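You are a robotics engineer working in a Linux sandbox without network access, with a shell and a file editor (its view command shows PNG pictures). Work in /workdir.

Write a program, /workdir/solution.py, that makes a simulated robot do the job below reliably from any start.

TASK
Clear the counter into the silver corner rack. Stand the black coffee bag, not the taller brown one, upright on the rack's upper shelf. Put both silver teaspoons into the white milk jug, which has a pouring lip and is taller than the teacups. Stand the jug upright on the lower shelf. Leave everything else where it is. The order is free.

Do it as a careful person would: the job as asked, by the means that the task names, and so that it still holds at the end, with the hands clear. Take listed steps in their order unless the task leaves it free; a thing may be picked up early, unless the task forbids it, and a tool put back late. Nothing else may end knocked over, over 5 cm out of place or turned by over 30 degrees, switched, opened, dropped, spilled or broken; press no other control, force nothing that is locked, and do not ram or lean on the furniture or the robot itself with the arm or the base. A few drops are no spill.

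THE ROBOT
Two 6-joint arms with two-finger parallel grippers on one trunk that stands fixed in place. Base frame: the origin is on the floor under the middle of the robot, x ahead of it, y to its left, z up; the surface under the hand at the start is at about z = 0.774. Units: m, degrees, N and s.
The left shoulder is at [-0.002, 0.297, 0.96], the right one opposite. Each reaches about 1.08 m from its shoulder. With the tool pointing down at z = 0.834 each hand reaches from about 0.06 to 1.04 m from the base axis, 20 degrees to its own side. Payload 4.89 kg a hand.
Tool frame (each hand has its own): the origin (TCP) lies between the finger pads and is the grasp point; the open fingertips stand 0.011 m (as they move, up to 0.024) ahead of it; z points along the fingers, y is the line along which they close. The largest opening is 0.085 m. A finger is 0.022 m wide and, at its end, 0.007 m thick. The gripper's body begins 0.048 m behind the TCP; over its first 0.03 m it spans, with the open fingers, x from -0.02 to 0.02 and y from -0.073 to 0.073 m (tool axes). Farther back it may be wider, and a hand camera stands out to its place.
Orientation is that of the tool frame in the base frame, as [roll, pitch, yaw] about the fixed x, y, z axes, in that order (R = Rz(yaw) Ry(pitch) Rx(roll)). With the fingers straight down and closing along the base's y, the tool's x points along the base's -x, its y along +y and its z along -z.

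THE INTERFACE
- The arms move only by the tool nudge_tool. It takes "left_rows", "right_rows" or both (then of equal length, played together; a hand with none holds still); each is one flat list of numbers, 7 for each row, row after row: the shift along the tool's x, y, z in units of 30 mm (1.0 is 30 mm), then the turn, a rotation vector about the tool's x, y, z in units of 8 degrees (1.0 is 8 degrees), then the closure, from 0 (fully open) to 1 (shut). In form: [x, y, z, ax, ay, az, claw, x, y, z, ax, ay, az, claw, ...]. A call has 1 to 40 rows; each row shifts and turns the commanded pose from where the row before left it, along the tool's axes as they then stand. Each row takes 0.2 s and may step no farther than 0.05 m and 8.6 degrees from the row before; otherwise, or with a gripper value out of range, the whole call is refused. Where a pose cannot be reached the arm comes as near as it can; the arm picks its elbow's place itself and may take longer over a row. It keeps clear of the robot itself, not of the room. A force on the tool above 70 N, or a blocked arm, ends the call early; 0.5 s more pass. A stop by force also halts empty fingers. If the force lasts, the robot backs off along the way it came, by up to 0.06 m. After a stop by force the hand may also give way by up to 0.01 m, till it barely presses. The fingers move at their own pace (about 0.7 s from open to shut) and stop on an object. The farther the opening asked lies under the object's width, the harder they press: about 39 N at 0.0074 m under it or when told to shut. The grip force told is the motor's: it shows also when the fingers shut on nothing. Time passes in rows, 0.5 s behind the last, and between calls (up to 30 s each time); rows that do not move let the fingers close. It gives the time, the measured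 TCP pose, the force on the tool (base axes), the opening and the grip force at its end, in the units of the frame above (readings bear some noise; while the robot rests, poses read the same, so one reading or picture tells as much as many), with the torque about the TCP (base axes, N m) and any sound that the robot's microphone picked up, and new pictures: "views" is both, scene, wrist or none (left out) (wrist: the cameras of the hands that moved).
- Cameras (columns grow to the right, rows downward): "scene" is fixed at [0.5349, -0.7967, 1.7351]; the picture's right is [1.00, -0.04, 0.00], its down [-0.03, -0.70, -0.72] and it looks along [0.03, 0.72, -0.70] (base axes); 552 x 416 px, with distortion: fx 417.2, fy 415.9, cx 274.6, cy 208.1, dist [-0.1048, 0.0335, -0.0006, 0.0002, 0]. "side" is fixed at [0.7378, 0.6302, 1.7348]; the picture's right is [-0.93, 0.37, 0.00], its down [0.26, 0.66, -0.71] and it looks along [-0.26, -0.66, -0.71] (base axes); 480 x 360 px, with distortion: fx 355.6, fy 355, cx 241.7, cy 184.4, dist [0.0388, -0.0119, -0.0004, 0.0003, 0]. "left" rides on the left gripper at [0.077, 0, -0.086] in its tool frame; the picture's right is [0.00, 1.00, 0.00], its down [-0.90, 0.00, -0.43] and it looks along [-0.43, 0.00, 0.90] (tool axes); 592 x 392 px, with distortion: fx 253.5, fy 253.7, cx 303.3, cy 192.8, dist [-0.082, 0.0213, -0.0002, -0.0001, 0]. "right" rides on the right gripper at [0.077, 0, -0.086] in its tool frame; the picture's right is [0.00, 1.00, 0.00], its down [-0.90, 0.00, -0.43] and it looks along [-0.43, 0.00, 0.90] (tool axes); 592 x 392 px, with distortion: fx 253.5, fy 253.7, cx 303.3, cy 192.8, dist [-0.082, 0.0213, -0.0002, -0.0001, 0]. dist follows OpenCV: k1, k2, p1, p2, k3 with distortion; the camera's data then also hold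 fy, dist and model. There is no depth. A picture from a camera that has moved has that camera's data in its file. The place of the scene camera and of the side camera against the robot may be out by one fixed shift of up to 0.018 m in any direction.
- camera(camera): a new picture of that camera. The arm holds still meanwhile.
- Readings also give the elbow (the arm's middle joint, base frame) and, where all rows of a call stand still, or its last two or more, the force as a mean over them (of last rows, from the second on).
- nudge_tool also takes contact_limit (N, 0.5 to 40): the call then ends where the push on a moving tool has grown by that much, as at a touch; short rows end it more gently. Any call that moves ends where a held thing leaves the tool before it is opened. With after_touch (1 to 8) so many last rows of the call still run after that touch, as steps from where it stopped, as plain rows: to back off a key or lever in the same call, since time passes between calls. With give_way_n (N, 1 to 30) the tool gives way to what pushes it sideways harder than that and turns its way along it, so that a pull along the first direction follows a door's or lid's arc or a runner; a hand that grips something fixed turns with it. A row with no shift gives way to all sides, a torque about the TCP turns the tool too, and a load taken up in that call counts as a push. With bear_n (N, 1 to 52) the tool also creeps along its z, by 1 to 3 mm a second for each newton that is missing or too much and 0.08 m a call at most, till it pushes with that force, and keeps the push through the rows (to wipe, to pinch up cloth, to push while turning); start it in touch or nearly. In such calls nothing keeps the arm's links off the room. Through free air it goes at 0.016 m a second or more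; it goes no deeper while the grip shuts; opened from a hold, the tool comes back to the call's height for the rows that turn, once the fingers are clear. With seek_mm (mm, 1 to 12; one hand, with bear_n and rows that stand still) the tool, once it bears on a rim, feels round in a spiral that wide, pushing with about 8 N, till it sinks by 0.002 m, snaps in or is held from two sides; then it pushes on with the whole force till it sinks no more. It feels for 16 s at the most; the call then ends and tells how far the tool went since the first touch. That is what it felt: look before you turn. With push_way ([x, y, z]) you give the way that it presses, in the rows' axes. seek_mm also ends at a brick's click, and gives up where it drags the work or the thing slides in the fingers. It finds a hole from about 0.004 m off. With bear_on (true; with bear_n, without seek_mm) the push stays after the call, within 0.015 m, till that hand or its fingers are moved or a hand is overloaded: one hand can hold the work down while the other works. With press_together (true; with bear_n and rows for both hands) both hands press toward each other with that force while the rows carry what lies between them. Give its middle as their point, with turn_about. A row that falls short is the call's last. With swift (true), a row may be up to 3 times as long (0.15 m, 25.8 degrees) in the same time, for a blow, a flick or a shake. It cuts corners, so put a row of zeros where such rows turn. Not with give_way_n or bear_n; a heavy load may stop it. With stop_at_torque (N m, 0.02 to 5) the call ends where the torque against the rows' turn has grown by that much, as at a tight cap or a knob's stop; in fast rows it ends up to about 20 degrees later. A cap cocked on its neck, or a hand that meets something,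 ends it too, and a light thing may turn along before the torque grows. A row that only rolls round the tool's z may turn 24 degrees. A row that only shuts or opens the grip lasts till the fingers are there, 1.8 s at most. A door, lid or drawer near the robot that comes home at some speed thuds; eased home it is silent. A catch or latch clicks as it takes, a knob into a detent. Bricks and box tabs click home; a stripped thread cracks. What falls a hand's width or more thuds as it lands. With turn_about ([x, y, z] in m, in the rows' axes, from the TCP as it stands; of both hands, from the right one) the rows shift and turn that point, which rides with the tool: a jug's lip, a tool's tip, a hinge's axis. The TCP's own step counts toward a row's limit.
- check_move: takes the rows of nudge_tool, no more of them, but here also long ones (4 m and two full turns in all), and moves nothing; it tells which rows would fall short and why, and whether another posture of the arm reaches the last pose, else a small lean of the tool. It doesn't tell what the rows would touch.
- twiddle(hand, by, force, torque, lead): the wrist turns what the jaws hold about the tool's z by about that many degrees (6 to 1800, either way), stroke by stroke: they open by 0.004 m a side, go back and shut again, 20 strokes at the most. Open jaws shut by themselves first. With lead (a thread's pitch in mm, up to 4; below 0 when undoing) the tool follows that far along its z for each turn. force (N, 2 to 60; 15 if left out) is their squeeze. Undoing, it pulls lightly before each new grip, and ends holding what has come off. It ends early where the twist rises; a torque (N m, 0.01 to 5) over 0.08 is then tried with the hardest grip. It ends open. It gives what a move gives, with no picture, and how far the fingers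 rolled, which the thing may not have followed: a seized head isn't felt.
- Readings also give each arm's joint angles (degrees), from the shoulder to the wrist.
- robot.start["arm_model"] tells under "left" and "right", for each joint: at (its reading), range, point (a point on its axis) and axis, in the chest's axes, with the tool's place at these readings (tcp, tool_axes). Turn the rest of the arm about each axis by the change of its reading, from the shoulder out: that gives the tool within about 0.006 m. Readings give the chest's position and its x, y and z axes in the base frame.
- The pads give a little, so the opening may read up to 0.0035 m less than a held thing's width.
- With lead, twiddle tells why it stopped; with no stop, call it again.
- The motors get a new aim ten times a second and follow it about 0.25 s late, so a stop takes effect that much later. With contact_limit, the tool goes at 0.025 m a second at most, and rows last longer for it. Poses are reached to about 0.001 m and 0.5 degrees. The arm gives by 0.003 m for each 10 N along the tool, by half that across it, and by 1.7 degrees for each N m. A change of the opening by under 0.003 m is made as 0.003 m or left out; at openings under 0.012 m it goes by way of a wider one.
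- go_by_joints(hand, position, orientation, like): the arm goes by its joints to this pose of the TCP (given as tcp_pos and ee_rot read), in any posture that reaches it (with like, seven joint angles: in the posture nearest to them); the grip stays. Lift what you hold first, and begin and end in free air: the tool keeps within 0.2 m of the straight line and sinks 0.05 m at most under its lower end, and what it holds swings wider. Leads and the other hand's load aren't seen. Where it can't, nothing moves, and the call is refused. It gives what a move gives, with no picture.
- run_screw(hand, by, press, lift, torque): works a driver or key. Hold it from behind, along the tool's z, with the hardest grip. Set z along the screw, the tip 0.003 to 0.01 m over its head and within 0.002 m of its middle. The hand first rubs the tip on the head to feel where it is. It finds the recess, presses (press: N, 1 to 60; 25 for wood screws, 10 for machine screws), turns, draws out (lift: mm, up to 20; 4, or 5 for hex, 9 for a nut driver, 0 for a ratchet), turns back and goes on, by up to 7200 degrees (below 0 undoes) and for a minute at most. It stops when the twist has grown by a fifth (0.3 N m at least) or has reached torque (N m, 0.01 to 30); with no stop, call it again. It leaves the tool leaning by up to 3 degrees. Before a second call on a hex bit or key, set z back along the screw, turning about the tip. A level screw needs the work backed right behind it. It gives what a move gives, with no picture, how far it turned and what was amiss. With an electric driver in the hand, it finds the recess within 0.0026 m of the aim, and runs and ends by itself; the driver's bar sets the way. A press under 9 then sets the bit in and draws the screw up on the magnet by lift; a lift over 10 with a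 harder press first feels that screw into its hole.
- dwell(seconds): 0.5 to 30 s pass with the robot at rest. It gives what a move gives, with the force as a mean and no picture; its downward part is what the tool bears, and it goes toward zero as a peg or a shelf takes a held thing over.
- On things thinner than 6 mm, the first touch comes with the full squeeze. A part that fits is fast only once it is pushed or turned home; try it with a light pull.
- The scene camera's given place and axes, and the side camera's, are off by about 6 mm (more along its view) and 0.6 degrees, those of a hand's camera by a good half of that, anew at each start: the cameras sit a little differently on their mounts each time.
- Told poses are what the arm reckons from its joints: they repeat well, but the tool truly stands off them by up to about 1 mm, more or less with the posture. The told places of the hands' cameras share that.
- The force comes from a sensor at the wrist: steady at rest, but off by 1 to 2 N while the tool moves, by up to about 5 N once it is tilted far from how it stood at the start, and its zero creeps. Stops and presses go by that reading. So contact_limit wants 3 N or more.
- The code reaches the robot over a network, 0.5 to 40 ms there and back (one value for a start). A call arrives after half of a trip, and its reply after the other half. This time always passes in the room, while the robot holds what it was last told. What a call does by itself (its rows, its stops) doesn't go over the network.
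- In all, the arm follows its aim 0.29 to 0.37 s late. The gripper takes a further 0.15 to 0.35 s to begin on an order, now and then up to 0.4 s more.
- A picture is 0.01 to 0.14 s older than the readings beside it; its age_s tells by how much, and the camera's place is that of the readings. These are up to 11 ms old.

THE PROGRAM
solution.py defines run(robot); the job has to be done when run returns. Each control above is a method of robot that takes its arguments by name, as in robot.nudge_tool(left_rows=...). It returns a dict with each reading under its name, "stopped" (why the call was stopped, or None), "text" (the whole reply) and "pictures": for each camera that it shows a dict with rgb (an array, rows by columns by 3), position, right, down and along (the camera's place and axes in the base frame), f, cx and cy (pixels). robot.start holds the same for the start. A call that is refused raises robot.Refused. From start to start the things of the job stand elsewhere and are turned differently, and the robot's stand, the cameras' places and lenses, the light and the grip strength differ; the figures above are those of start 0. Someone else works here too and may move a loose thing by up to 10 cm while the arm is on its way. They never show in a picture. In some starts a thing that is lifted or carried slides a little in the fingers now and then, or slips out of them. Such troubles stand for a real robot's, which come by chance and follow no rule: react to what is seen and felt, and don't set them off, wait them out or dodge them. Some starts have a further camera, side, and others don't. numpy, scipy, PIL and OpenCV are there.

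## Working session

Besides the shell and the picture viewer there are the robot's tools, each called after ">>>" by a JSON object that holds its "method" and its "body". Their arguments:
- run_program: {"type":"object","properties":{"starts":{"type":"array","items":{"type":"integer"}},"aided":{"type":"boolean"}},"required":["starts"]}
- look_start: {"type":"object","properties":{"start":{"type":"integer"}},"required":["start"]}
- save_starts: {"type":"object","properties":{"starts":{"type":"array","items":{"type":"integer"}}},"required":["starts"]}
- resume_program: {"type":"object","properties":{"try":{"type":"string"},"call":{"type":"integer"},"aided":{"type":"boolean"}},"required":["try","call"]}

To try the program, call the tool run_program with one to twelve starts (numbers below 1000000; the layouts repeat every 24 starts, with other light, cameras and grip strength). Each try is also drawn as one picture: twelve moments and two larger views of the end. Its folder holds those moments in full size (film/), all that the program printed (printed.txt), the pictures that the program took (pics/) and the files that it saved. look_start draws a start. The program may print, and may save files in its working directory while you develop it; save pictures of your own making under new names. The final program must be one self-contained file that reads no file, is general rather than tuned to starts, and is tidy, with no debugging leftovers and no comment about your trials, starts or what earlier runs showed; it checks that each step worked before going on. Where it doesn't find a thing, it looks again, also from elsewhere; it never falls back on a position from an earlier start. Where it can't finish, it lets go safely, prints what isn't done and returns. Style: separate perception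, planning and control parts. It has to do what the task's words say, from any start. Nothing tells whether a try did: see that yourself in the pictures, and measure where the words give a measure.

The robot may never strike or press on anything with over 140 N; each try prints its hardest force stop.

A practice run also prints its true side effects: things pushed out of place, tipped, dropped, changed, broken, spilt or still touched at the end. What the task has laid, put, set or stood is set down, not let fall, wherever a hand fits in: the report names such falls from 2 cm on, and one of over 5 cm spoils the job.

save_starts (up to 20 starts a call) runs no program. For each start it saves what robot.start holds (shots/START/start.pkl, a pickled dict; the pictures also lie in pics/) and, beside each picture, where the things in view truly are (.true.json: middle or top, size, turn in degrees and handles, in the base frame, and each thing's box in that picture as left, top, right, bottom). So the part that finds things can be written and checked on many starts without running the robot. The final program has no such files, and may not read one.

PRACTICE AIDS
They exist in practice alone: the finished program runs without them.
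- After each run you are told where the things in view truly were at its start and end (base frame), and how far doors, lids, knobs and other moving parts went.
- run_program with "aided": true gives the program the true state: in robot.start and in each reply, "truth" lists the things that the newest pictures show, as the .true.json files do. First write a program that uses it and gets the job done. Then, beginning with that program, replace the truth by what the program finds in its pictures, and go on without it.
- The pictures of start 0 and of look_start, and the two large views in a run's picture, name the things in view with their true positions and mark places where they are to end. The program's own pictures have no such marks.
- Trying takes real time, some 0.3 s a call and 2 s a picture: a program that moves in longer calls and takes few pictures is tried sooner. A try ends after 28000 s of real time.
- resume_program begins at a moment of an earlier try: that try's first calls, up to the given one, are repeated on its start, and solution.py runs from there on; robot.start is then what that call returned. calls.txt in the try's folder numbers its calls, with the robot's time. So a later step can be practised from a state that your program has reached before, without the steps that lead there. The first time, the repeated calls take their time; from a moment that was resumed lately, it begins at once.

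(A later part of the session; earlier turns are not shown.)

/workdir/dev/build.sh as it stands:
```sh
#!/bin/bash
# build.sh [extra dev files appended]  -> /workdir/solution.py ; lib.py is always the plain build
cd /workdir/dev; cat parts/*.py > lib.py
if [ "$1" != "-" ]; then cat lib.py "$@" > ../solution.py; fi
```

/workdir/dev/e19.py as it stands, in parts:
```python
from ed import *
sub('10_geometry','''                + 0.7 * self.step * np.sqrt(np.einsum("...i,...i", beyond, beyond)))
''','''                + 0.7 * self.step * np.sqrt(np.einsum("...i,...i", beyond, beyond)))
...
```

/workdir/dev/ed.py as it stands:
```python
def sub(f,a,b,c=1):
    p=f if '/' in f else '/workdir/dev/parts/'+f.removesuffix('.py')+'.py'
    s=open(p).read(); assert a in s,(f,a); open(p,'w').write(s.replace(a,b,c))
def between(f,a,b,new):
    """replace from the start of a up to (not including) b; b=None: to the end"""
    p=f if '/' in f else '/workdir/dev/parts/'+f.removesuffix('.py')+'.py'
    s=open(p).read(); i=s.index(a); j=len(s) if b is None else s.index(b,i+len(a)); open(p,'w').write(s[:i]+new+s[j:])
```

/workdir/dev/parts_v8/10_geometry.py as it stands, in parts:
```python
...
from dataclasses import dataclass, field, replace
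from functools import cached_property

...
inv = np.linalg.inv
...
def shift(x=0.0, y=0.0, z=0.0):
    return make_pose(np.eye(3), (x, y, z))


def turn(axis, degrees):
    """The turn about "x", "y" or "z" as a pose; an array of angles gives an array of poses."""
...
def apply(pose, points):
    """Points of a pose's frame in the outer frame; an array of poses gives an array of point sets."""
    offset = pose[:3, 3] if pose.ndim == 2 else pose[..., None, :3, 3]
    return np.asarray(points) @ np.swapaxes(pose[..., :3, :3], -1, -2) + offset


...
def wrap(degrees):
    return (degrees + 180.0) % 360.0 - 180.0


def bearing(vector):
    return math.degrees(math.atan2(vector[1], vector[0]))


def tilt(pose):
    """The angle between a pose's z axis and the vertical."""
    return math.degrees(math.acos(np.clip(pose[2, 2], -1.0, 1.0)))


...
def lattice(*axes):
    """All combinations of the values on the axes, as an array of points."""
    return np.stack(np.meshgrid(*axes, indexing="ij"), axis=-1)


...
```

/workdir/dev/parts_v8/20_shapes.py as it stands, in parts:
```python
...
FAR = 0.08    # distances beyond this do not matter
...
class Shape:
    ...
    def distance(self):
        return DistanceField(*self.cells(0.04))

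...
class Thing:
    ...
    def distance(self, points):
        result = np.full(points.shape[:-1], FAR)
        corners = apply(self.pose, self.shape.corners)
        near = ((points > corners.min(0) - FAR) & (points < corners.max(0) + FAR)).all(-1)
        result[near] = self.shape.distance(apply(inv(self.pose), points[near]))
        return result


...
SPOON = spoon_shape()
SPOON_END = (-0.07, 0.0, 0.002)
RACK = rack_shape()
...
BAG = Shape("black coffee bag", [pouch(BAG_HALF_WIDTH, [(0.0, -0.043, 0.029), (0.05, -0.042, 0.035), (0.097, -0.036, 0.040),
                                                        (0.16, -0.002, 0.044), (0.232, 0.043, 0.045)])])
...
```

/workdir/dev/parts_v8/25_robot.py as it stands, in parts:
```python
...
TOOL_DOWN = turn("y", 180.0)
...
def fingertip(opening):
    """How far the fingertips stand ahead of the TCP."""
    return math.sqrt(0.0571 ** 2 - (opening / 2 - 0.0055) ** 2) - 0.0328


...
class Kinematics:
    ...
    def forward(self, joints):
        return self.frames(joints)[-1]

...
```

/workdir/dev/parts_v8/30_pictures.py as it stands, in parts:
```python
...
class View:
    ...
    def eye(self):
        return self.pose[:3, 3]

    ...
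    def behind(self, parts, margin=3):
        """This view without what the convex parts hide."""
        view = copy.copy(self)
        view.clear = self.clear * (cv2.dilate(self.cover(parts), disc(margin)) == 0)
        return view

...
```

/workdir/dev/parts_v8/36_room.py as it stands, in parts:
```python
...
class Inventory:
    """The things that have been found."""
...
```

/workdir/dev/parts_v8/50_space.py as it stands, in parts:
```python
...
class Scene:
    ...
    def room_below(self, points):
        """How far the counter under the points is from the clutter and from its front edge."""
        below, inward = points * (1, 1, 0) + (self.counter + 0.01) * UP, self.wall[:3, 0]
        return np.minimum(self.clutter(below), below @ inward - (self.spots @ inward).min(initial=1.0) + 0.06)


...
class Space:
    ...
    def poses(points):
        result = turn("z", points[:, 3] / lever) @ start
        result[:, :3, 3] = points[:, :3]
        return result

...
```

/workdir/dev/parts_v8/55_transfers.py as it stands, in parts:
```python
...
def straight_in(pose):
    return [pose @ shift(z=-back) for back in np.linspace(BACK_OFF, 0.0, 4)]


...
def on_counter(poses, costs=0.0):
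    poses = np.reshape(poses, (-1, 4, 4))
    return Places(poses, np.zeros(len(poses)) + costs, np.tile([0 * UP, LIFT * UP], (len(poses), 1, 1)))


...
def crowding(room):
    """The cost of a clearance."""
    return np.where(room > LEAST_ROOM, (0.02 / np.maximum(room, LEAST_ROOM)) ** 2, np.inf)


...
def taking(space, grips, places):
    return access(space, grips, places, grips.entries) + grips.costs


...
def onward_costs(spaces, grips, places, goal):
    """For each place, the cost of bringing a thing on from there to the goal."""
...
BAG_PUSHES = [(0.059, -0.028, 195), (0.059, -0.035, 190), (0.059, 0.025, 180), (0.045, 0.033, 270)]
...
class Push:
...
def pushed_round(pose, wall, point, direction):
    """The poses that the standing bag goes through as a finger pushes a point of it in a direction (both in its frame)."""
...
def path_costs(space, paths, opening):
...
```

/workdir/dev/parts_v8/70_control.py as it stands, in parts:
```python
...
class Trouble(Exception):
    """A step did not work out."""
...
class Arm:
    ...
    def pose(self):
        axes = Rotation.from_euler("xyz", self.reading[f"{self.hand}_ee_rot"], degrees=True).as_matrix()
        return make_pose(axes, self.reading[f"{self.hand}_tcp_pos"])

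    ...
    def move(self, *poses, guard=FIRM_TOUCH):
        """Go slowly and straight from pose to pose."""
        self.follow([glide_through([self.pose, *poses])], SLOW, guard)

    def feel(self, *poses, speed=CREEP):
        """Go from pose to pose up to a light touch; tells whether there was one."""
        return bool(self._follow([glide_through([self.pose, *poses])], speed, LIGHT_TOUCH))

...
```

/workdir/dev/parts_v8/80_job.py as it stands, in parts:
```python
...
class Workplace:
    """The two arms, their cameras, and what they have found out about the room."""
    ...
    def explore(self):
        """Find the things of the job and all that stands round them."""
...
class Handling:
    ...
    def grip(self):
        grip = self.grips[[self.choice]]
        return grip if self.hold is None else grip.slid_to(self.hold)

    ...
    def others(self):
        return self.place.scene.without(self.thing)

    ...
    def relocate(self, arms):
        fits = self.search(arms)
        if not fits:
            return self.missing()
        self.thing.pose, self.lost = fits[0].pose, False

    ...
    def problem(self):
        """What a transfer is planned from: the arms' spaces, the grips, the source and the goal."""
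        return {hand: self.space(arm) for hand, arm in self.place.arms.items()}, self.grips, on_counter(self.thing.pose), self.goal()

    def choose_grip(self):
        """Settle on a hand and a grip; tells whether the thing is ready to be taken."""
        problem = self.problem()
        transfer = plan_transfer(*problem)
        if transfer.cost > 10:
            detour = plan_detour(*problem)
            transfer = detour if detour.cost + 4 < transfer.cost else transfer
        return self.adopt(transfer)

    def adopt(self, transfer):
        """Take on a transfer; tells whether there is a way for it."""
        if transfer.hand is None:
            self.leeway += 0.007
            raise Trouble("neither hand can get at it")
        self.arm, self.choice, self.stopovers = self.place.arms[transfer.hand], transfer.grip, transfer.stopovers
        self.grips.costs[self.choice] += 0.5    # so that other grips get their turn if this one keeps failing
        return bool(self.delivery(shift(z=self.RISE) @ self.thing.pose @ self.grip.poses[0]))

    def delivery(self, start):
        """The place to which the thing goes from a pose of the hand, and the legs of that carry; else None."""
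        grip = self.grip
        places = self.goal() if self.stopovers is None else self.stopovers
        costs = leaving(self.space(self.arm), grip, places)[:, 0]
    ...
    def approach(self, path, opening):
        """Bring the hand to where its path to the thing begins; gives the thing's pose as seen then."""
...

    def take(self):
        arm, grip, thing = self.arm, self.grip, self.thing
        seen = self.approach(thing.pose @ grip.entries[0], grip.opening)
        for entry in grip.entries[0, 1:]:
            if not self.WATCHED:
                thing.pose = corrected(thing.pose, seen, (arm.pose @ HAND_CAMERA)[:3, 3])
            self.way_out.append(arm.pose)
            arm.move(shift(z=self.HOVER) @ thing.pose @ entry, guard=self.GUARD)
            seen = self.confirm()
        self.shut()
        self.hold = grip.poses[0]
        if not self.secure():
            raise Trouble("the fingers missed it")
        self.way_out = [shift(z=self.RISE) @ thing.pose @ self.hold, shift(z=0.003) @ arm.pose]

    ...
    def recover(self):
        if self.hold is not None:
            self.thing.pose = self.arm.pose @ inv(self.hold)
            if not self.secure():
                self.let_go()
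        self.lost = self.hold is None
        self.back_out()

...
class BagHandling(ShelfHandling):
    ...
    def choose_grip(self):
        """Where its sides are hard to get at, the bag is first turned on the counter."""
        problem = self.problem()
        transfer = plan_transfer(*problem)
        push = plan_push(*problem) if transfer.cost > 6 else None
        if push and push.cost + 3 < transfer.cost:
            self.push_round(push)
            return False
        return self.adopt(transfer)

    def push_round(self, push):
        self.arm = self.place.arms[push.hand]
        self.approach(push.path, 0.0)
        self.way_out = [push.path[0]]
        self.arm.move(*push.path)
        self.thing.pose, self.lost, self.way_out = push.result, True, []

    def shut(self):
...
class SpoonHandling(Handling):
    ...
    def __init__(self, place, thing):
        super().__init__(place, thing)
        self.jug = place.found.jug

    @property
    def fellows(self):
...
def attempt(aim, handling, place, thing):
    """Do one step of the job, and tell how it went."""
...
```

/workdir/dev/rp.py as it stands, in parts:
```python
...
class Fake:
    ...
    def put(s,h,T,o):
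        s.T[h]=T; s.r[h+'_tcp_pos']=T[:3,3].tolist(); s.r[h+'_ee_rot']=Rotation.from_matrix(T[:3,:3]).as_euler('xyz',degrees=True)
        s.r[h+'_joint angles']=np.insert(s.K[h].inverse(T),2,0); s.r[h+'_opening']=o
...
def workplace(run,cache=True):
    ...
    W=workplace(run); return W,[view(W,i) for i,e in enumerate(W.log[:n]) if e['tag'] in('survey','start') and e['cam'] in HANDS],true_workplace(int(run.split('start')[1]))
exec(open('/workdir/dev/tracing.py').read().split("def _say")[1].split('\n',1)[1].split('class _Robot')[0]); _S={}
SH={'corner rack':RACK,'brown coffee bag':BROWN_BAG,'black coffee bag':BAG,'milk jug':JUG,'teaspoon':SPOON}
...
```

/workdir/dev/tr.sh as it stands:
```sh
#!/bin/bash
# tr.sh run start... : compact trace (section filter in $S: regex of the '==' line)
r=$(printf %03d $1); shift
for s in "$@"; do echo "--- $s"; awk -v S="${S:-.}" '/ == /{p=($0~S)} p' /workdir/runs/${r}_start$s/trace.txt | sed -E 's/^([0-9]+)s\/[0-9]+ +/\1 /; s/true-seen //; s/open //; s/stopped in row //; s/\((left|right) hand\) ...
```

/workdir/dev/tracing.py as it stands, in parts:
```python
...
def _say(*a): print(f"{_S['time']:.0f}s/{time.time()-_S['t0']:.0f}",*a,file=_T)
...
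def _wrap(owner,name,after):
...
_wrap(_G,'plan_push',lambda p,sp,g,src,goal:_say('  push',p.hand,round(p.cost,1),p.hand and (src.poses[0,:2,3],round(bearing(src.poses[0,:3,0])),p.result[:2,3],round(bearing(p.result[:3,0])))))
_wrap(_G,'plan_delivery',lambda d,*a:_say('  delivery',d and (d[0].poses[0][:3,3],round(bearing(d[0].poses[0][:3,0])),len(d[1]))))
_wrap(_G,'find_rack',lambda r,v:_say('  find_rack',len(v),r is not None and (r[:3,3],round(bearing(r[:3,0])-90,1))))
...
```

View /workdir/view/sheet.png

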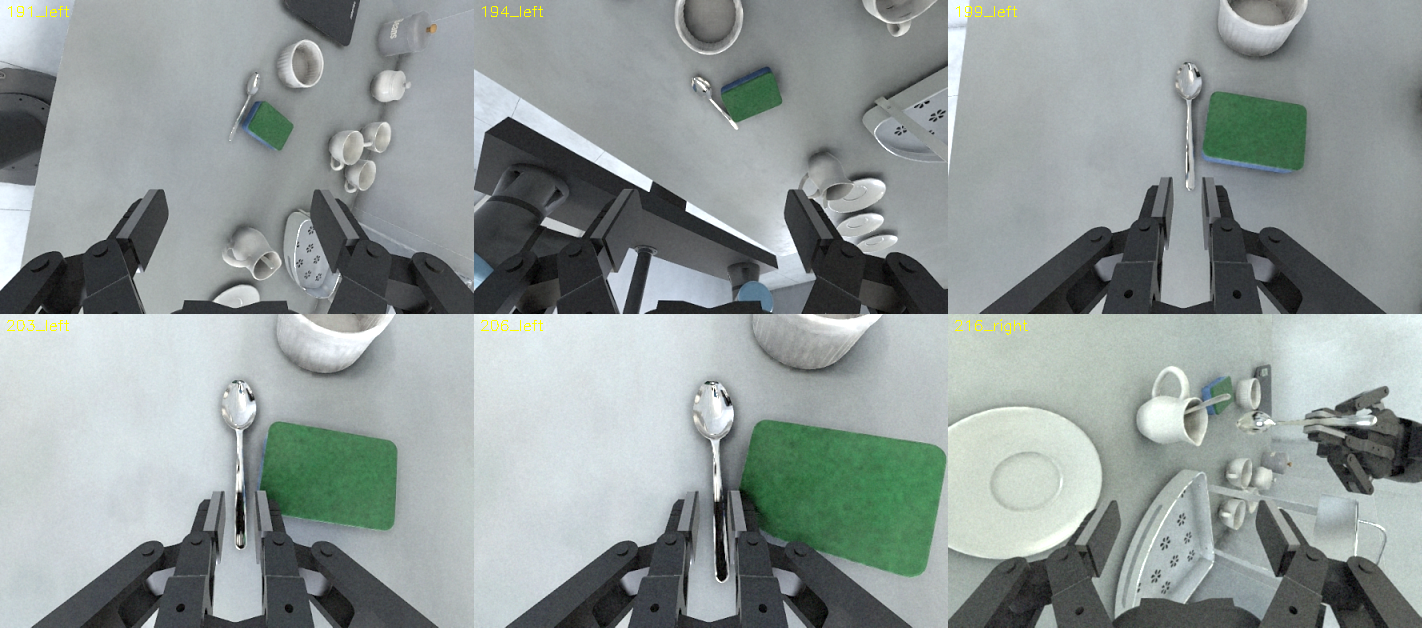

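```bash
cd /workdir/dev; sed -n '6,200p' parts/70_control.py; sed -n '/^class Push/,$p' parts/55_transfers.py; grep -n "^LEAST_ROOM\|^BACK_OFF\|^LIFT\|^TOOL_DOWN\|^FAR" parts/*.py
```

```text
ROW_SHIFT, ROW_TURN, ROWS_PER_CALL = 0.03, 8.0, 40
# The longest shift and turn of one row.
BRISK, STEADY, SLOW, CAREFUL, CREEP = (0.042, 7.5), (0.022, 5.0), (0.005, 2.0), (0.002, 1.0), (0.001, 1.0)
LIGHT_TOUCH, GENTLE_TOUCH, FIRM_TOUCH = 3.0, 5.0, 10.0


class Trouble(Exception):
    """A step did not work out."""


def pace(leg, speed):
    """One pose for each row along a leg, easing in and out."""
    steps = np.array([gap(a, b) for a, b in zip(leg, leg[1:])])
    progress = np.r_[0.0, np.cumsum((steps / speed).max(1) + 1e-9)]
    ramp = 3.0 if speed[0] > SLOW[0] else 1.0
    for count in itertools.count(1):
        shares = np.minimum(np.minimum(np.arange(count) + 1, count - np.arange(count)) / ramp, 1.0)
        if shares.sum() >= progress[-1]:
            break
    places = np.interp(np.cumsum(shares) / shares.sum() * progress[-1], progress, np.arange(len(leg)))
    firsts = np.minimum(places.astype(int), len(leg) - 2)
    return [leg[i] @ twist(untwist(inv(leg[i]) @ leg[i + 1]) * (place - i)) for i, place in zip(firsts, places)]


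class Arm:
    """Moves one arm and reads its sensors."""

    def __init__(self, robot, hand):
        self.robot, self.hand = robot, hand
        self.reading = robot.start
        self.kinematics = Kinematics(hand, robot.start["arm_model"][hand], shift(*robot.start["chest position"]))
        self.asked_opening = self.opening
        self.home = self.kinematics.inverse(self.own(shift(0.37, -0.57, 1.3) @ TOOL_DOWN))

    def own(self, pose):
        """This arm's counterpart of a pose of the right one."""
        return self.kinematics.mirror @ pose @ self.kinematics.mirror

    @property
    def pose(self):
        axes = Rotation.from_euler("xyz", self.reading[f"{self.hand}_ee_rot"], degrees=True).as_matrix()
        return make_pose(axes, self.reading[f"{self.hand}_tcp_pos"])

    @property
    def joints(self):
        return np.delete(self.reading[f"{self.hand}_joint angles"], 2)

    @property
    def opening(self):
        return min(self.reading[f"{self.hand}_opening"], MAX_OPENING)

    @property
    def squeeze(self):
        return self.reading[f"{self.hand}_grip_force"]

    @property
    def balls(self):
        return self.kinematics.balls(self.joints, self.opening)

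    def _play(self, steps, **options):
        """Send tool-frame steps as rows; gives why the robot stopped, or None."""
        closure = 1.0 - self.asked_opening / MAX_OPENING
        rows = [[*(step[:3] / ROW_SHIFT), *(step[3:] / ROW_TURN), closure] for step in steps]
        for first in range(0, len(rows), ROWS_PER_CALL):
            numbers = [float(value) for row in rows[first:first + ROWS_PER_CALL] for value in row]
            try:
                self.reading = self.robot.nudge_tool(**{f"{self.hand}_rows": numbers}, **options)
            except self.robot.Refused as refusal:
                raise Trouble(f"the {self.hand} arm refused a move: {refusal}") from refusal
            if self.reading["stopped"]:
                return self.reading["stopped"]
        return None

    def _follow(self, legs, speed, touch):
        distance, angle = gap(self.pose, legs[0][0])
        if distance > 0.003 or angle > 1.0:
            legs = [glide(self.pose, legs[0][0]), *legs]
        poses = [self.pose] + [pose for leg in legs for pose in pace(leg, speed)]
        steps = [untwist(inv(a) @ b) for a, b in zip(poses, poses[1:])]
        return self._play(steps, contact_limit=touch) if touch else self._play(steps + [np.zeros(6)])

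    def follow(self, legs, speed, guard=None):
        """Follow legs of tool poses to their end. A touch of the guard's force, or any other stop, is trouble."""
        goal = legs[-1][-1]
        stop = self._follow(legs, speed, guard)
        if not stop and 0.002 < gap(self.pose, goal)[0] < 0.04:
            stop = self._follow([glide(self.pose, goal)], SLOW, guard or FIRM_TOUCH)
        if stop or gap(self.pose, goal)[0] > 0.006:
            raise Trouble(stop or f"the {self.hand} arm fell short")

    def move(self, *poses, guard=FIRM_TOUCH):
        """Go slowly and straight from pose to pose."""
        self.follow([glide_through([self.pose, *poses])], SLOW, guard)

    def feel(self, *poses, speed=CREEP):
        """Go from pose to pose up to a light touch; tells whether there was one."""
        return bool(self._follow([glide_through([self.pose, *poses])], speed, LIGHT_TOUCH))

    def set_opening(self, opening):
        self.asked_opening = float(np.clip(opening, 0.0, MAX_OPENING))
        self._play([np.zeros(6)] * 3)

    def rest(self):
        self.reading = self.robot.dwell(seconds=0.5)

class Push:
    cost: float
    hand: str = None
    path: np.ndarray = None     # of the tool: in, round and out again
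    result: np.ndarray = None   # the bag's likely pose after it


def pushed_round(pose, wall, point, direction):
    """The poses that the standing bag goes through as a finger pushes a point of it in a direction (both in its frame)."""
    middle, mean_radius = np.array([0.0, 0.008, 0.0]), 0.037    # of the weight on its bottom
    lever = np.cross(point - middle, direction)[2]
    pivot = middle + mean_radius ** 2 / lever * np.cross(UP, direction)
    stages = pose @ shift(*pivot) @ turn("z", np.sign(lever) * np.arange(0, 71, 10)) @ shift(*-pivot)
    overlaps = apply(inv(wall) @ stages, BAG.corners)[..., 0].max(1) - 0.008
    stages[:, :3, 3] -= np.outer(np.maximum(overlaps - max(overlaps[0], 0.0), 0.0), wall[:3, 0])
    return stages


def push_paths(stages, point, direction):
    """Paths of the shut hand, one for each attitude, on which its fingertips alone push the bag through the stages."""
    azimuth, slant, roll = lattice(np.arange(0, 360, 10), (25, 40, 55, 66), np.arange(0, 360, 30)).reshape(-1, 3).T
    attitudes = (turn("z", azimuth) @ turn("y", slant) @ TOOL_DOWN @ turn("z", roll) @ shift(z=-fingertip(0.0)))[:, None]
    touching, beside = (np.array([shift(*apply(stage, point - off * direction)) for stage in stages]) for off in (0.007, 0.011))
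    attitudes = attitudes[hand_room(BAG, inv(stages) @ touching @ attitudes, 0.0).min(1) > 0.003]
    way = attitudes @ straight_in(np.eye(4))
    return np.concatenate([beside[0] @ way, touching @ attitudes, beside[-1] @ way[:, ::-1]], axis=1)


def path_costs(space, paths, opening):
    costs = np.zeros(len(paths))
    for poses in np.moveaxis(paths, 1, 0):
        keep = np.isfinite(costs)
        joints = space.arm.inverse(poses[keep])
        costs[keep] = np.maximum(costs[keep], crowding(space.room(joints, opening)) + 2 * np.nan_to_num(space.arm.strain(joints)))
    return costs


def plan_push(spaces, grips, source, goal):
    """The push that turns the standing bag best for a grip; its cost includes that of the transfer after it."""
    scene, options = spaces["right"].scene, []
    for side, (x, y, heading) in itertools.product((1, -1), BAG_PUSHES):
        point, direction = np.array([(x, y, 0.035), turn("z", heading)[:3, 0]]) * (side, 1, 1)
        stages = pushed_round(source.poses[0], scene.wall, point, direction)
        room = replace(scene, wall=None).distance(apply(stages, BAG.skin)).min(1)
        room = np.minimum.accumulate(np.where(room < room[0], room, FAR))
        costs = crowding(2 * room) + onward_costs(spaces, grips, on_counter(stages), goal)
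        options += [(costs[last], stages[:last + 1], point, direction) for last in range(2, len(stages))]
    best = Push(np.inf)
    for (onward, stages, *contact), (hand, space) in itertools.product(sorted(options, key=lambda option: option[0]), spaces.items()):
        if onward + 0.5 < best.cost:
            paths = push_paths(stages, *contact)
            costs = onward + path_costs(space, paths, 0.0)
            if costs.min(initial=np.inf) < best.cost:
                best = Push(costs.min(), hand, paths[costs.argmin()], stages[-1])
    return best
parts/20_shapes.py:6:FAR = 0.08    # distances beyond this do not matter
parts/25_robot.py:8:TOOL_DOWN = turn("y", 180.0)
parts/55_transfers.py:7:LEAST_ROOM = 0.004
parts/55_transfers.py:8:BACK_OFF = 0.09     # how far behind a grip the hand stops to look
parts/55_transfers.py:9:LIFT = 0.07
```

```bash
cd /workdir/dev; export OMP_NUM_THREADS=1; cat > e20.py <<'E'
from ed import *
sub('20_shapes','SPOON_END = (-0.07, 0.0, 0.002)','SPOON_END, SPOON_BOWL = np.array([(-0.07, 0.0, 0.002), (0.047, 0.0, 0.005)])')
sub('55_transfers','''    path: np.ndarray = None     # of the tool: in, round and out again
    result: np.ndarray = None   # the bag's likely pose after it
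''','''    path: np.ndarray = None     # of the tool: in, along and out again
    result: np.ndarray = None   # the thing's likely pose after it


def pointing(azimuths, slants, rolls):
    """Poses of the shut hand with its fingertips at the origin."""
    azimuth, slant, roll = lattice(azimuths, slants, rolls).reshape(-1, 3).T
    return turn("z", azimuth) @ turn("y", slant) @ TOOL_DOWN @ turn("z", roll) @ shift(z=-fingertip(0.0))
''')
sub('55_transfers','''    azimuth, slant, roll = lattice(np.arange(0, 360, 10), (25, 40, 55, 66), np.arange(0, 360, 30)).reshape(-1, 3).T
    attitudes = (turn("z", azimuth) @ turn("y", slant) @ TOOL_DOWN @ turn("z", roll) @ shift(z=-fingertip(0.0)))[:, None]
''','''    attitudes = pointing(np.arange(0, 360, 10), (25, 40, 55, 66), np.arange(0, 360, 30))[:, None]
''')
between('55_transfers','def plan_push(',None,'''def best_push(spaces, options):
    """The best of some pushes, each given as the cost of what follows it, the thing's stages, and what makes paths of them."""
    best = Push(np.inf)
    for (onward, stages, paths_of), (hand, space) in itertools.product(sorted(options, key=lambda option: option[0]), spaces.items()):
        if onward + 0.5 < best.cost:
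            paths = paths_of(stages)
            costs = onward + path_costs(space, paths, 0.0)
            if costs.min(initial=np.inf) < best.cost:
                best = Push(costs.min(), hand, paths[costs.argmin()], stages[-1])
    return best


def plan_push(spaces, grips, source, goal):
    """The push that turns the standing bag best for a grip; its cost includes that of the transfer after it."""
    scene, options = spaces["right"].scene, []
    for side, (x, y, heading) in itertools.product((1, -1), BAG_PUSHES):
        point, direction = np.array([(x, y, 0.035), turn("z", heading)[:3, 0]]) * (side, 1, 1)
        stages = pushed_round(source.poses[0], scene.wall, point, direction)
        room = replace(scene, wall=None).distance(apply(stages, BAG.skin)).min(1)
        room = np.minimum.accumulate(np.where(room < room[0], room, FAR))
        costs = crowding(2 * room) + onward_costs(spaces, grips, on_counter(stages), goal)
        paths_of = partial(push_paths, point=point, direction=direction)
        options += [(costs[last], stages[:last + 1], paths_of) for last in range(2, len(stages))]
    return best_push(spaces, options)


def dragged(pose, heading):
    """The poses that a lying spoon goes through as its bowl is drawn at an angle to its stem, which trails behind."""
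    stages = [pose]
    for bowl in apply(pose, SPOON_BOWL + np.outer(np.arange(1, 9) * 0.015, turn("z", heading)[:3, 0])):
        stages.append(shift(*bowl) @ turn("z", bearing(bowl - apply(stages[-1], SPOON_END))) @ shift(*-SPOON_BOWL))
    return np.array(stages)


def drag_paths(stages, slant):
    """Paths of the shut hand, one for each attitude, on which its fingertips ride in the spoon's bowl."""
    attitudes = shift(*SPOON_BOWL) @ pointing(np.arange(0, 360, 30), [slant], np.arange(0, 360, 90))[:, None]
    way = shift(z=0.01) @ attitudes @ straight_in(np.eye(4))
    return np.concatenate([stages[0] @ way, stages @ attitudes, stages[-1] @ way[:, ::-1]], axis=1)


def pinch_costs(spaces, grips, poses):
    """For each pose on the counter, the cost of the easiest grip."""
    return np.min([taking(space, grips, on_counter(poses)).min(1) for space in spaces.values()], axis=0)


def plan_drag(spaces, grips, pose):
    """The stroke that draws a lying spoon best into the open; its cost includes that of the grip after it."""
    scene, options = spaces["right"].scene, []
    for heading in range(-90, 91, 15):
        stages = dragged(pose, heading)
        points = apply(stages, SPOON.skin)
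        room = np.minimum(scene.distance(points), scene.room_below(points)).min(1)
        stages = stages[np.logical_and.accumulate(room > min(room[0], 0.01) - 0.003)]
        costs = pinch_costs(spaces, grips, stages)
        options += [(costs[last] + slant / 15, stages[:last + 1], partial(drag_paths, slant=slant))
                    for last, slant in itertools.product(range(2, len(stages), 2), (0, 15, 30))]
    return best_push(spaces, options)
''')
sub('10_geometry','from functools import cached_property','from functools import cached_property, partial')
sub('80_job','''            self.push_round(push)
            return False
        return self.adopt(transfer)

    def push_round(self, push):
        self.arm = self.place.arms[push.hand]
        self.approach(push.path, 0.0)
        self.way_out = [push.path[0]]
        self.arm.move(*push.path)
        self.thing.pose, self.lost, self.way_out = push.result, True, []
''','''            self.make_push(push)
            return False
        return self.adopt(transfer)
''')
sub('80_job','''    def take(self):
''','''    def make_push(self, push):
        self.arm = self.place.arms[push.hand]
        self.approach(push.path, 0.0)
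        self.way_out = [push.path[0]]
        self.stroke(push.path)
        self.thing.pose, self.lost, self.way_out = push.result, True, []

    def stroke(self, path):
        self.arm.move(*path)

    def take(self):
''')
sub('80_job','''        self.jug = place.found.jug

''','''        self.jug, self.drags = place.found.jug, 0

''')
sub('80_job','''    def adopt(self, transfer):
        if transfer.hand is None and''','''    def choose_grip(self):
        """A spoon that lies too close to something for a clean pinch is first drawn into the open."""
        spaces = self.problem()[0]
        cost = pinch_costs(spaces, self.grips, self.thing.pose)[0]
        drag = plan_drag(spaces, self.grips, self.thing.pose) if cost > 4.5 and self.drags < 4 else None
        if drag and drag.cost < cost:
            self.drags += 1
            self.make_push(drag)
            return False
        return super().choose_grip()

    def stroke(self, path):
        """The fingertips feel for the bowl, and bear on it lightly all the way."""
        way_in, along, way_out = np.split(path, (4, -4))
        self.arm.move(*way_in, guard=self.GUARD)
        if not self.arm.feel(shift(z=-0.006) @ along[0]):
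            raise Trouble("the fingers did not feel its bowl")
        self.arm.move(*shift(z=self.arm.pose[2, 3] - along[0, 2, 3] - 0.0012) @ along)
        self.arm.move(*way_out)

    def adopt(self, transfer):
        if transfer.hand is None and''')
E
python e20.py && ./build.sh - && sed -n '/^def on_counter/,/^def on_shelf/p' parts/55_transfers.py; cat > t70.py <<'E'
"""random spoon poses near things: how often is a clean pinch / a drag available?"""
from rp import *
W=workplace(sys.argv[1]); rng=np.random.default_rng(1); sp=W.found.spoons[0]
for h,a in W.arms.items(): W.robot.put(h,a.kinematics.forward(a.home),.085)
for a in W.arms.values(): a.reading=dict(W.robot.r)
h=SpoonHandling(W,sp); n=0; out=[]
while n<int(sys.argv[2]):
    sp.pose=shift(rng.uniform(.35,.75),rng.uniform(-.4,.6),W.scene.counter)@turn('z',rng.uniform(0,360))
    d=h.others.distance(apply(sp.pose,SPOON.skin)).min()
    if not .002<d<.015: continue
    n+=1; S=h.problem()[0]; c=pinch_costs(S,h.grips,sp.pose)[0]
    if c>4.5:
        t=time.process_time(); D=plan_drag(S,h.grips,sp.pose); t=time.process_time()-t
        h.leeway=.007; S=h.problem()[0]; h.leeway=0
        more=f' leeway {pinch_costs(S,h.grips,sp.pose)[0]:.1f} {plan_drag(S,h.grips,sp.pose).cost:.1f}' if min(c,D.cost)>99 else ''
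        print(sp.pose[:2,3].round(2),f'pinch {c:.1f} drag {D.cost:.1f} {t:.0f}s',more,flush=True)
mem()
E
python t70.py 048_start246 80
```

```text
def on_counter(poses, costs=0.0):
    poses = np.reshape(poses, (-1, 4, 4))
    return Places(poses, np.zeros(len(poses)) + costs, np.tile([0 * UP, LIFT * UP], (len(poses), 1, 1)))


def on_shelf(rack, level):
[0.55 0.55] pinch 9.3 drag inf 0s 
[0.71 0.02] pinch inf drag 3.4 2s 
[ 0.35 -0.14] pinch 16.3 drag 1.8 1s 
[ 0.38 -0.14] pinch 9.3 drag 1.6 1s 
[0.43 0.59] pinch inf drag 3.6 2s 
[0.49 0.24] pinch 10.1 drag 2.3 3s 
[0.5  0.36] pinch 9.4 drag 19.9 0s 
[0.69 0.54] pinch 10.1 drag 1.6 1s 
[0.74 0.35] pinch inf drag inf 0s  leeway 16.0 13.5
[0.62 0.29] pinch 10.1 drag 1.6 2s 
[0.68 0.07] pinch 33.4 drag 3.9 2s 
[0.71 0.02] pinch 33.4 drag inf 1s 
[0.48 0.29] pinch 10.2 drag 1.6 1s 
[0.54 0.07] pinch inf drag 23.1 2s 
[ 0.6  -0.04] pinch 10.1 drag 3.0 2s 
[0.52 0.47] pinch inf drag inf 0s  leeway inf 13.5
[ 0.71 -0.13] pinch 10.5 drag inf 0s 
[ 0.49 -0.32] pinch 10.1 drag 1.6 2s 
[0.59 0.1 ] pinch 5.1 drag 2.7 3s 
[ 0.52 -0.12] pinch 15.0 drag 1.6 2s 
[0.48 0.34] pinch 8.1 drag 2.3 1s 
[ 0.67 -0.07] pinch 7.6 drag 1.9 2s 
[0.57 0.22] pinch 9.5 drag 1.6 3s 
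[0.73 0.4 ] pinch 7.5 drag 1.6 1s 
[0.63 0.45] pinch 8.4 drag 1.7 1s 
[0.47 0.07] pinch inf drag 2.7 3s 
[0.68 0.53] pinch 9.6 drag 1.6 1s 
[ peak 416 now 393 MB, cpu 93]
```

```bash
cd /workdir/dev; export OMP_NUM_THREADS=1; python - <<'E'
from ed import *
sub('55_transfers','for heading in range(-90, 91, 15):','for heading in range(0, 360, 15):')
sub('55_transfers','''        costs = pinch_costs(spaces, grips, stages)
''','''        costs = pinch_costs(spaces, grips, stages) + (wrap(heading) / 120) ** 2
''')
E
./build.sh -; sed -i 's/^h=SpoonHandling(W,sp); n=0/mem(); h=SpoonHandling(W,sp); n=0/' t70.py; python t70.py 048_start246 80 | grep -E "peak|inf |drag [0-9]{2}"
cat > x10.py <<'E'

# dev: spoons only, for resumed runs
def run(robot):
    place = Workplace(robot)
    Inventory.complete = property(lambda s: True)
    place.explore()
    for spoon in place.found.spoons[:1]:
        attempt("spoon", SpoonHandling, place, spoon)
E
python - <<'E'
s=open('/workdir/dev/tracing.py').read()
s=s.replace("_wrap(_G,'plan_delivery'","_wrap(_G,'plan_drag',lambda p,sp,g,pose:_say('  drag',p.hand,round(p.cost,1),'vs',round(pinch_costs(sp,g,pose)[0],1),p.hand and (pose[:2,3],round(bearing(pose[:3,0])),p.result[:2,3],round(bearing(p.result[:3,0])),round(180-tilt(p.path[0])))))\n_wrap(_G,'plan_delivery'",1)
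open('/workdir/dev/tracing.py','w').write(s)
E
./build.sh x10.py tracing.py
```

```text
[ peak 181 now 159 MB, cpu 1]
[0.55 0.55] pinch 9.3 drag 16.1 0s 
[0.71 0.02] pinch inf drag 3.4 2s 
[0.43 0.59] pinch inf drag 3.6 2s 
[0.5  0.36] pinch 9.4 drag 14.9 1s 
[0.74 0.35] pinch inf drag inf 0s  leeway 16.0 13.7
[0.71 0.02] pinch 33.4 drag inf 3s 
[0.54 0.07] pinch inf drag 23.7 3s 
[0.52 0.47] pinch inf drag inf 0s  leeway inf 14.1
[ 0.71 -0.13] pinch 10.5 drag 13.2 1s 
[0.47 0.07] pinch inf drag 2.7 3s 
[ peak 181 now 175 MB, cpu 55]
```

>>> {"method": "resume_program", "body": {"try": "049_start263", "call": 141, "aided": true}}

```text
start 263: the program ran to its end; ended at 478 s after 81 calls; force stops 0; side effects: none; picture: runs/050_start263/film.png
truly, at the start (base frame, m): coffee bag middle [0.828, -0.394, 0.887], turned -104.0 degrees; corner rack upper shelf top [0.882, -0.092, 1.034], turned -93.0 degrees; teaspoon middle [0.417, 0.012, 0.778], turned -61.0 degrees; milk jug middle [0.597, -0.044, 0.821], turned 177.0 degrees; teaspoon middle [0.503, 0.192, 0.778], turned 77.0 degrees; corner rack lower shelf top [0.882, -0.092, 0.784], turned -93.0 degrees
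truly, at the end (base frame, m): coffee bag middle [0.895, -0.103, 1.148]; corner rack upper shelf top [0.882, -0.092, 1.034], turned -93.0 degrees; teaspoon middle [0.608, -0.022, 0.848], turned -51.0 degrees; milk jug middle [0.597, -0.044, 0.821], turned 177.0 degrees; teaspoon middle [0.635, -0.045, 0.844], turned 174.0 degrees; corner rack lower shelf top [0.882, -0.092, 0.784], turned -93.0 degrees; saucer middle [0.63, -0.24, 0.781], turned -93.0 degrees; saucer middle [0.577, -0.426, 0.781], turned -53.0 degrees; sponge middle [0.635, 0.191, 0.787], turned -23.0 degrees; corner rack middle [0.858, -0.113, 0.947], turned -93.0 degrees; teacup middle [0.836, 0.202, 0.802], turned -108.0 degrees; ramekin middle [0.639, 0.348, 0.794], turned -93.0 degrees
truly, parts that move: kitchen scale tare button slides from 0 (shut) to 2 (open) mm: -0 at the start, -0 to -0 on the way, -0 at the end
Done: spoon.
```

```bash
cd /workdir/dev; export OMP_NUM_THREADS=1; W=170 ./tr.sh 50 263
```

```text
--- 263
335 == teaspoon
335 plan right 14.2 [0.34 -0.23 -0.91]
335 plan right 7.3 [0 -0 -1]
335 delivery (([0.455, 0.185, 0.772]), 150, 1)
375 #12 spoon 0.78/1.0 moved 1 [1 -0 -1] yaw -1 tilt 13/0
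377 #13 spoon 0.75/1.0 moved 0 [0 -0 -1] yaw -1 tilt 13/0
379 #14 spoon 0.71/1.0 moved 1 [-1 -0 -1] yaw -2 tilt 13/0
382 #15 spoon 0.68/1.0 moved 0 [0 -0 -1] yaw -1 tilt 13/0
384 stop 9 touch [0.1, 0.4, 1.1] 0.0176
387 delivery (([0.455, 0.185, 0.772]), 150, 1)
398 #17 held 0.33/1.0 [0 0 -2 -0 1 0] [-0 0 -1.] yaw -2 tilt 9/1
406 stop 15 touch[0.1, 0.0, 0.9] 0.0068
406 down dz 0.0 0.0068
412 #19 spoon 0.77/2.0 moved 2 [1 2 -1] yaw -1 tilt 13/0
412 plan left 5.0 [0.57 -0 -0.82]
412 delivery (([0.625, -0.046, 0.848]), 177, 3)
426 #20 spoon 0.84/1.0 moved 1 [2 1 -1] yaw -1 tilt 13/0
428 #21 spoon 0.83/1.0 moved 1 [2 0 -1] yaw -1 tilt 13/0
430 #22 spoon 0.80/1.0 moved 1 [2 -0 -1] yaw 1 tilt 13/0
433 #23 spoon 0.69/1.0 moved 2 [3 0 -1] yaw 1 tilt 13/0
435 stop 10 touch [-0.2, -1.7, 2.1] 0.0176
438 delivery (([0.625, -0.046, 0.848]), 177, 3)
457 #24 jug 0.47/1.0 moved 0 [2 -1 -1] yaw -1
457 #26 held 0.31/1.4 [3 -0 3 0 -2 -0] [-2 -1 3.] yaw -43 tilt 87/88
472 #27 jug 0.49/0.7 moved 0 [1 -1 -1] yaw -1
472 down dz 0.1 0.0076
478 #29 handle 0.55/2.0 [-0 -2 1] yaw 4 tilt 70/118
478 end
```

```bash
cd /workdir/dev; export OMP_NUM_THREADS=1; cat > x11.py <<'E'

# dev: drag bench
def run(robot):
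    place = Workplace(robot); place.explore(); rng=np.random.default_rng(int(place.scene.counter*1e5))
    for spoon in place.found.spoons:
        for cycle in range(3):
            h=SpoonHandling(place,spoon); _S['h']=h; _S['what']='teaspoon'; _say('== cycle',cycle)
            try:
                spaces=h.problem()[0]; scene=spaces['right'].scene; options=[]
                for heading in range(-150,151,5):
                    st=dragged(spoon.pose,heading); st=np.r_[st,dragged(st[-1],rng.uniform(-70,70))[1:]]
                    room=scene.distance(apply(st,SPOON.skin)).min(1); st=st[np.logical_and.accumulate(room>.003)]
                    for k in range(2,len(st)):
                        if room[k]<.02 and pinch_costs(spaces,h.grips,st[k])[0]>8: options.append((rng.uniform(0,40),st[:k+1],partial(drag_paths,slant=0)))
                push=best_push(spaces,options)
                if not push.hand: _say('R no way in'); break
                def do(push,kind):
                    a=spoon.pose; h.make_push(push); h.relocate(h.free_arms); d=inv(push.result)@spoon.pose
                    _say('R',kind,'heading',round(bearing(apply(inv(a)@push.result,SPOON_BOWL)-SPOON_BOWL)),'len',15*(len(push.path)-9),'slant',round(180-tilt(push.path[0])),'bowl off',((apply(d,SPOON_BOWL)-SPOON_BOWL)[:2]*1e3).round(),'yaw',round(bearing(d[:3,0])),'pinch',pinch_costs(spaces,h.grips,spoon.pose).round(1),spoon.pose[:2,3])
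                do(push,'in')
                if cycle<2:
                    push=plan_drag(spaces,h.grips,spoon.pose)
                    if not push.hand: _say('R no way out'); break
                    do(push,'out')
            except Trouble as t:
                _say('R trouble',t); h.recover(); h.relocate(h.free_arms)
        attempt("spoon", SpoonHandling, place, spoon)
E
./build.sh x11.py tracing.py
```

```text
(no output)
```

>>> {"method": "run_program", "body": {"starts": [263,193,246,245,259], "aided": true}}

```text
start 263: the program ran to its end; ended at 297 s after 115 calls; force stops 0; side effects: none; picture: runs/051_start263/film.png
truly, at the start (base frame, m): coffee bag middle [0.828, -0.394, 0.887], turned -104.0 degrees; corner rack upper shelf top [0.882, -0.092, 1.034], turned -93.0 degrees; teaspoon middle [0.417, 0.012, 0.778], turned -61.0 degrees; milk jug middle [0.597, -0.044, 0.821], turned 177.0 degrees; teaspoon middle [0.503, 0.192, 0.778], turned 77.0 degrees; corner rack lower shelf top [0.882, -0.092, 0.784], turned -93.0 degrees
truly, at the end (base frame, m): coffee bag middle [0.828, -0.394, 0.887], turned -104.0 degrees; corner rack upper shelf top [0.882, -0.092, 1.034], turned -93.0 degrees; teaspoon middle [0.611, -0.029, 0.847], turned -60.0 degrees; milk jug middle [0.601, -0.043, 0.821], turned 169.0 degrees; teaspoon middle [0.63, -0.04, 0.843], turned -109.0 degrees; corner rack lower shelf top [0.882, -0.092, 0.784], turned -93.0 degrees; saucer middle [0.63, -0.24, 0.781], turned -93.0 degrees; saucer middle [0.577, -0.426, 0.781], turned -53.0 degrees; corner rack middle [0.858, -0.113, 0.947], turned -93.0 degrees; coffee bag middle [0.942, -0.532, 0.91], turned -93.0 degrees; sponge middle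 [0.601, 0.21, 0.787]; saucer middle [0.575, -0.64, 0.781], turned -13.0 degrees; teacup middle [0.836, 0.202, 0.802], turned -108.0 degrees
truly, parts that move: kitchen scale tare button slides from 0 (shut) to 2 (open) mm: -0 at the start, -0 to -0 on the way, -0 at the end
Done: spoon.
Done: spoon.

start 193: the program ran to its end; ended at 308 s after 132 calls; force stops 0; side effects: none; picture: runs/051_start193/film.png
truly, at the start (base frame, m): coffee bag middle [0.941, -0.308, 0.893], turned -92.0 degrees; corner rack upper shelf top [0.86, -0.013, 1.04], turned -92.0 degrees; teaspoon middle [0.357, 0.114, 0.784], turned -117.0 degrees; milk jug middle [0.589, 0.114, 0.827], turned -49.0 degrees; teaspoon middle [0.475, 0.428, 0.784], turned 65.0 degrees; corner rack lower shelf top [0.86, -0.013, 0.79], turned -92.0 degrees
truly, at the end (base frame, m): coffee bag middle [0.941, -0.308, 0.893], turned -92.0 degrees; corner rack upper shelf top [0.86, -0.013, 1.04], turned -92.0 degrees; teaspoon middle [0.594, 0.133, 0.852], turned -165.0 degrees; milk jug middle [0.588, 0.114, 0.827], turned -49.0 degrees; teaspoon middle [0.57, 0.108, 0.853], turned 114.0 degrees; corner rack lower shelf top [0.86, -0.013, 0.79], turned -92.0 degrees; sponge middle [0.573, 0.283, 0.793]; corner rack middle [0.837, -0.035, 0.953], turned -92.0 degrees; saucer middle [0.611, -0.166, 0.787], turned -92.0 degrees; ramekin middle [0.608, 0.422, 0.8], turned -92.0 degrees; teacup middle [0.808, 0.28, 0.808], turned -107.0 degrees; saucer middle [0.562, -0.353, 0.787], turned -52.0 degrees; teacup middle [0.911, 0.221, 0.808], turned -122.0 degrees; teacup middle [0.93, 0.34, 0.808], turned -147.0 degrees; kitchen scale middle [0.639, 0.606, 0.786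], turned -88.0 degrees
truly, parts that move: kitchen scale tare button slides from 0 (shut) to 2 (open) mm: -0 at the start, -0 to -0 on the way, -0 at the end
Done: spoon.
teaspoon: the fingers did not get it by its edges
teaspoon: stopped in row 13 (left hand): the held thing left the tool; the commanded pose is now the measured one
Done: spoon.

start 246: the program ran to its end; ended at 187 s after 77 calls; force stops 0; side effects: none; picture: runs/051_start246/film.png
truly, at the start (base frame, m): coffee bag middle [0.833, -0.299, 0.892], turned 7.0 degrees; corner rack upper shelf top [0.853, 0.032, 1.039], turned -86.0 degrees; teaspoon middle [0.365, -0.139, 0.783], turned -155.0 degrees; milk jug middle [0.525, 0.043, 0.826], turned -15.0 degrees; teaspoon middle [0.366, 0.34, 0.783], turned 144.0 degrees; corner rack lower shelf top [0.853, 0.032, 0.789], turned -86.0 degrees
truly, at the end (base frame, m): coffee bag middle [0.833, -0.299, 0.892], turned 7.0 degrees; corner rack upper shelf top [0.853, 0.032, 1.039], turned -86.0 degrees; teaspoon middle [0.517, 0.053, 0.848], turned -163.0 degrees; milk jug middle [0.524, 0.043, 0.826], turned -14.0 degrees; teaspoon middle [0.523, 0.048, 0.85], turned -178.0 degrees; corner rack lower shelf top [0.853, 0.032, 0.789], turned -86.0 degrees; sponge middle [0.537, 0.297, 0.792]; ramekin middle [0.557, 0.439, 0.799], turned -86.0 degrees; saucer middle [0.621, -0.146, 0.786], turned -86.0 degrees; teacup middle [0.771, 0.318, 0.807], turned -101.0 degrees; corner rack middle [0.832, 0.009, 0.952], turned -86.0 degrees; teacup middle [0.879, 0.271, 0.807], turned -116.0 degrees; saucer middle [0.592, -0.337, 0.786], turned -46.0 degrees; teacup middle [0.886, 0.391, 0.807], turned -141.0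 degrees
truly, parts that move: kitchen scale tare button slides from 0 (shut) to 2 (open) mm: -0 at the start, -0 to -0 on the way, -0 at the end
Done: spoon.
Done: spoon.

start 245: the program ran to its end; ended at 449 s after 179 calls; force stops 0; side effects: none; picture: runs/051_start245/film.png
truly, at the start (base frame, m): coffee bag middle [0.819, -0.393, 0.897], turned -64.0 degrees; corner rack upper shelf top [0.899, -0.107, 1.044], turned -95.0 degrees; teaspoon middle [0.37, -0.098, 0.788], turned 60.0 degrees; milk jug middle [0.517, -0.043, 0.831], turned -159.0 degrees; teaspoon middle [0.488, 0.248, 0.788], turned 178.0 degrees; corner rack lower shelf top [0.899, -0.107, 0.794], turned -95.0 degrees
truly, at the end (base frame, m): coffee bag middle [0.819, -0.393, 0.897], turned -64.0 degrees; corner rack upper shelf top [0.899, -0.107, 1.044], turned -95.0 degrees; teaspoon middle [0.583, -0.007, 0.788], turned -31.0 degrees; milk jug middle [0.517, -0.043, 0.831], turned -159.0 degrees; teaspoon middle [0.488, 0.248, 0.788], turned 178.0 degrees; corner rack lower shelf top [0.899, -0.107, 0.794], turned -95.0 degrees; saucer middle [0.643, -0.247, 0.791], turned -95.0 degrees; sponge middle [0.627, 0.203, 0.797]; saucer middle [0.585, -0.432, 0.791], turned -55.0 degrees; ramekin middle [0.669, 0.34, 0.804], turned -95.0 degrees; teacup middle [0.862, 0.188, 0.812], turned -110.0 degrees; corner rack middle [0.875, -0.127, 0.957], turned -95.0 degrees; teacup middle [0.962, 0.125, 0.812], turned -125.0 degrees; saucer middle [0.577, -0.645, 0.791], turned -15.0 degrees
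truly, parts that move: kitchen scale tare button slides from 0 (shut) to 2 (open) mm: -0 at the start, -0 to -0 on the way, -0 at the end
Traceback (most recent call last):
  File "solution.py", line 2634, in run
    do(push,'in')
    ~~^^^^^^^^^^^
  File "solution.py", line 2632, in do
    a=spoon.pose; h.make_push(push); h.relocate(h.free_arms); d=inv(push.result)@spoon.pose
                                     ~~~~~~~~~~^^^^^^^^^^^^^
  File "solution.py", line 2680, in g
    try: r=f(*a,**k)
           ~^^^^^^^^
  File "solution.py", line 2070, in relocate
    return self.missing()
           ~~~~~~~~~~~~^^
  File "solution.py", line 2577, in missing
    self.settle(self.place.look_round(self.free_arms, self.sight(), 2))
    ~~~~~~~~~~~^^^^^^^^^^^^^^^^^^^^^^^^^^^^^^^^^^^^^^^^^^^^^^^^^^^^^^^^
  File "solution.py", line 2583, in settle
    raise Trouble("it does not show in the jug")
<run_path>.Trouble: it does not show in the jug

During handling of the above exception, another exception occurred:

Traceback (most recent call last):
  File "solution.py", line 2718, in run
    try: _run(_Robot(robot)); _say('end')
         ~~~~^^^^^^^^^^^^^^^
  File "solution.py", line 2640, in run
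    _say('R trouble',t); h.recover(); h.relocate(h.free_arms)
                                      ~~~~~~~~~~^^^^^^^^^^^^^
  File "solution.py", line 2680, in g
    try: r=f(*a,**k)
           ~^^^^^^^^
  File "solution.py", line 2070, in relocate
    return self.missing()
           ~~~~~~~~~~~~^^
  File "solution.py", line 2577, in missing
    self.settle(self.place.look_round(self.free_arms, self.sight(), 2))
    ~~~~~~~~~~~^^^^^^^^^^^^^^^^^^^^^^^^^^^^^^^^^^^^^^^^^^^^^^^^^^^^^^^^
  File "solution.py", line 2583, in settle
    raise Trouble("it does not show in the jug")
<run_path>.Trouble: it does not show in the jug

start 259: the program ran to its end; ended at 310 s after 136 calls; force stops 0; side effects: none; picture: runs/051_start259/film.png
truly, at the start (base frame, m): coffee bag middle [0.952, -0.128, 0.889], turned 3.0 degrees; corner rack upper shelf top [0.882, 0.091, 1.036], turned -85.0 degrees; teaspoon middle [0.396, -0.207, 0.78], turned 12.0 degrees; milk jug middle [0.594, 0.111, 0.823], turned 72.0 degrees; teaspoon middle [0.365, 0.169, 0.78], turned -167.0 degrees; corner rack lower shelf top [0.882, 0.091, 0.786], turned -85.0 degrees
truly, at the end (base frame, m): coffee bag middle [0.952, -0.128, 0.889], turned 3.0 degrees; corner rack upper shelf top [0.882, 0.091, 1.036], turned -85.0 degrees; teaspoon middle [0.599, 0.093, 0.844], turned -179.0 degrees; milk jug middle [0.594, 0.111, 0.823], turned 72.0 degrees; teaspoon middle [0.595, 0.088, 0.843], turned 168.0 degrees; corner rack lower shelf top [0.882, 0.091, 0.786], turned -85.0 degrees; saucer middle [0.655, -0.093, 0.783], turned -85.0 degrees; saucer middle [0.631, -0.284, 0.783], turned -45.0 degrees; sponge middle [0.559, 0.348, 0.789]; corner rack middle [0.861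, 0.067, 0.949], turned -85.0 degrees; ramekin middle [0.575, 0.49, 0.796], turned -85.0 degrees; saucer middle [0.661, -0.496, 0.783], turned -5.0 degrees; teacup middle [0.792, 0.375, 0.804], turned -100.0 degrees; coffee bag middle [1.008, -0.334, 0.912], turned -85.0 degrees
truly, parts that move: crockery cupboard door turns from 0 (shut) to 90 (open) degrees: 0 at the start, 0 to 0 on the way, 0 at the end; kitchen scale tare button slides from 0 (shut) to 2 (open) mm: -0 at the start, -0 to -0 on the way, -0 at the end
Done: spoon.
teaspoon: it is not where it was expected
teaspoon: it does not go in
Done: spoon.
```

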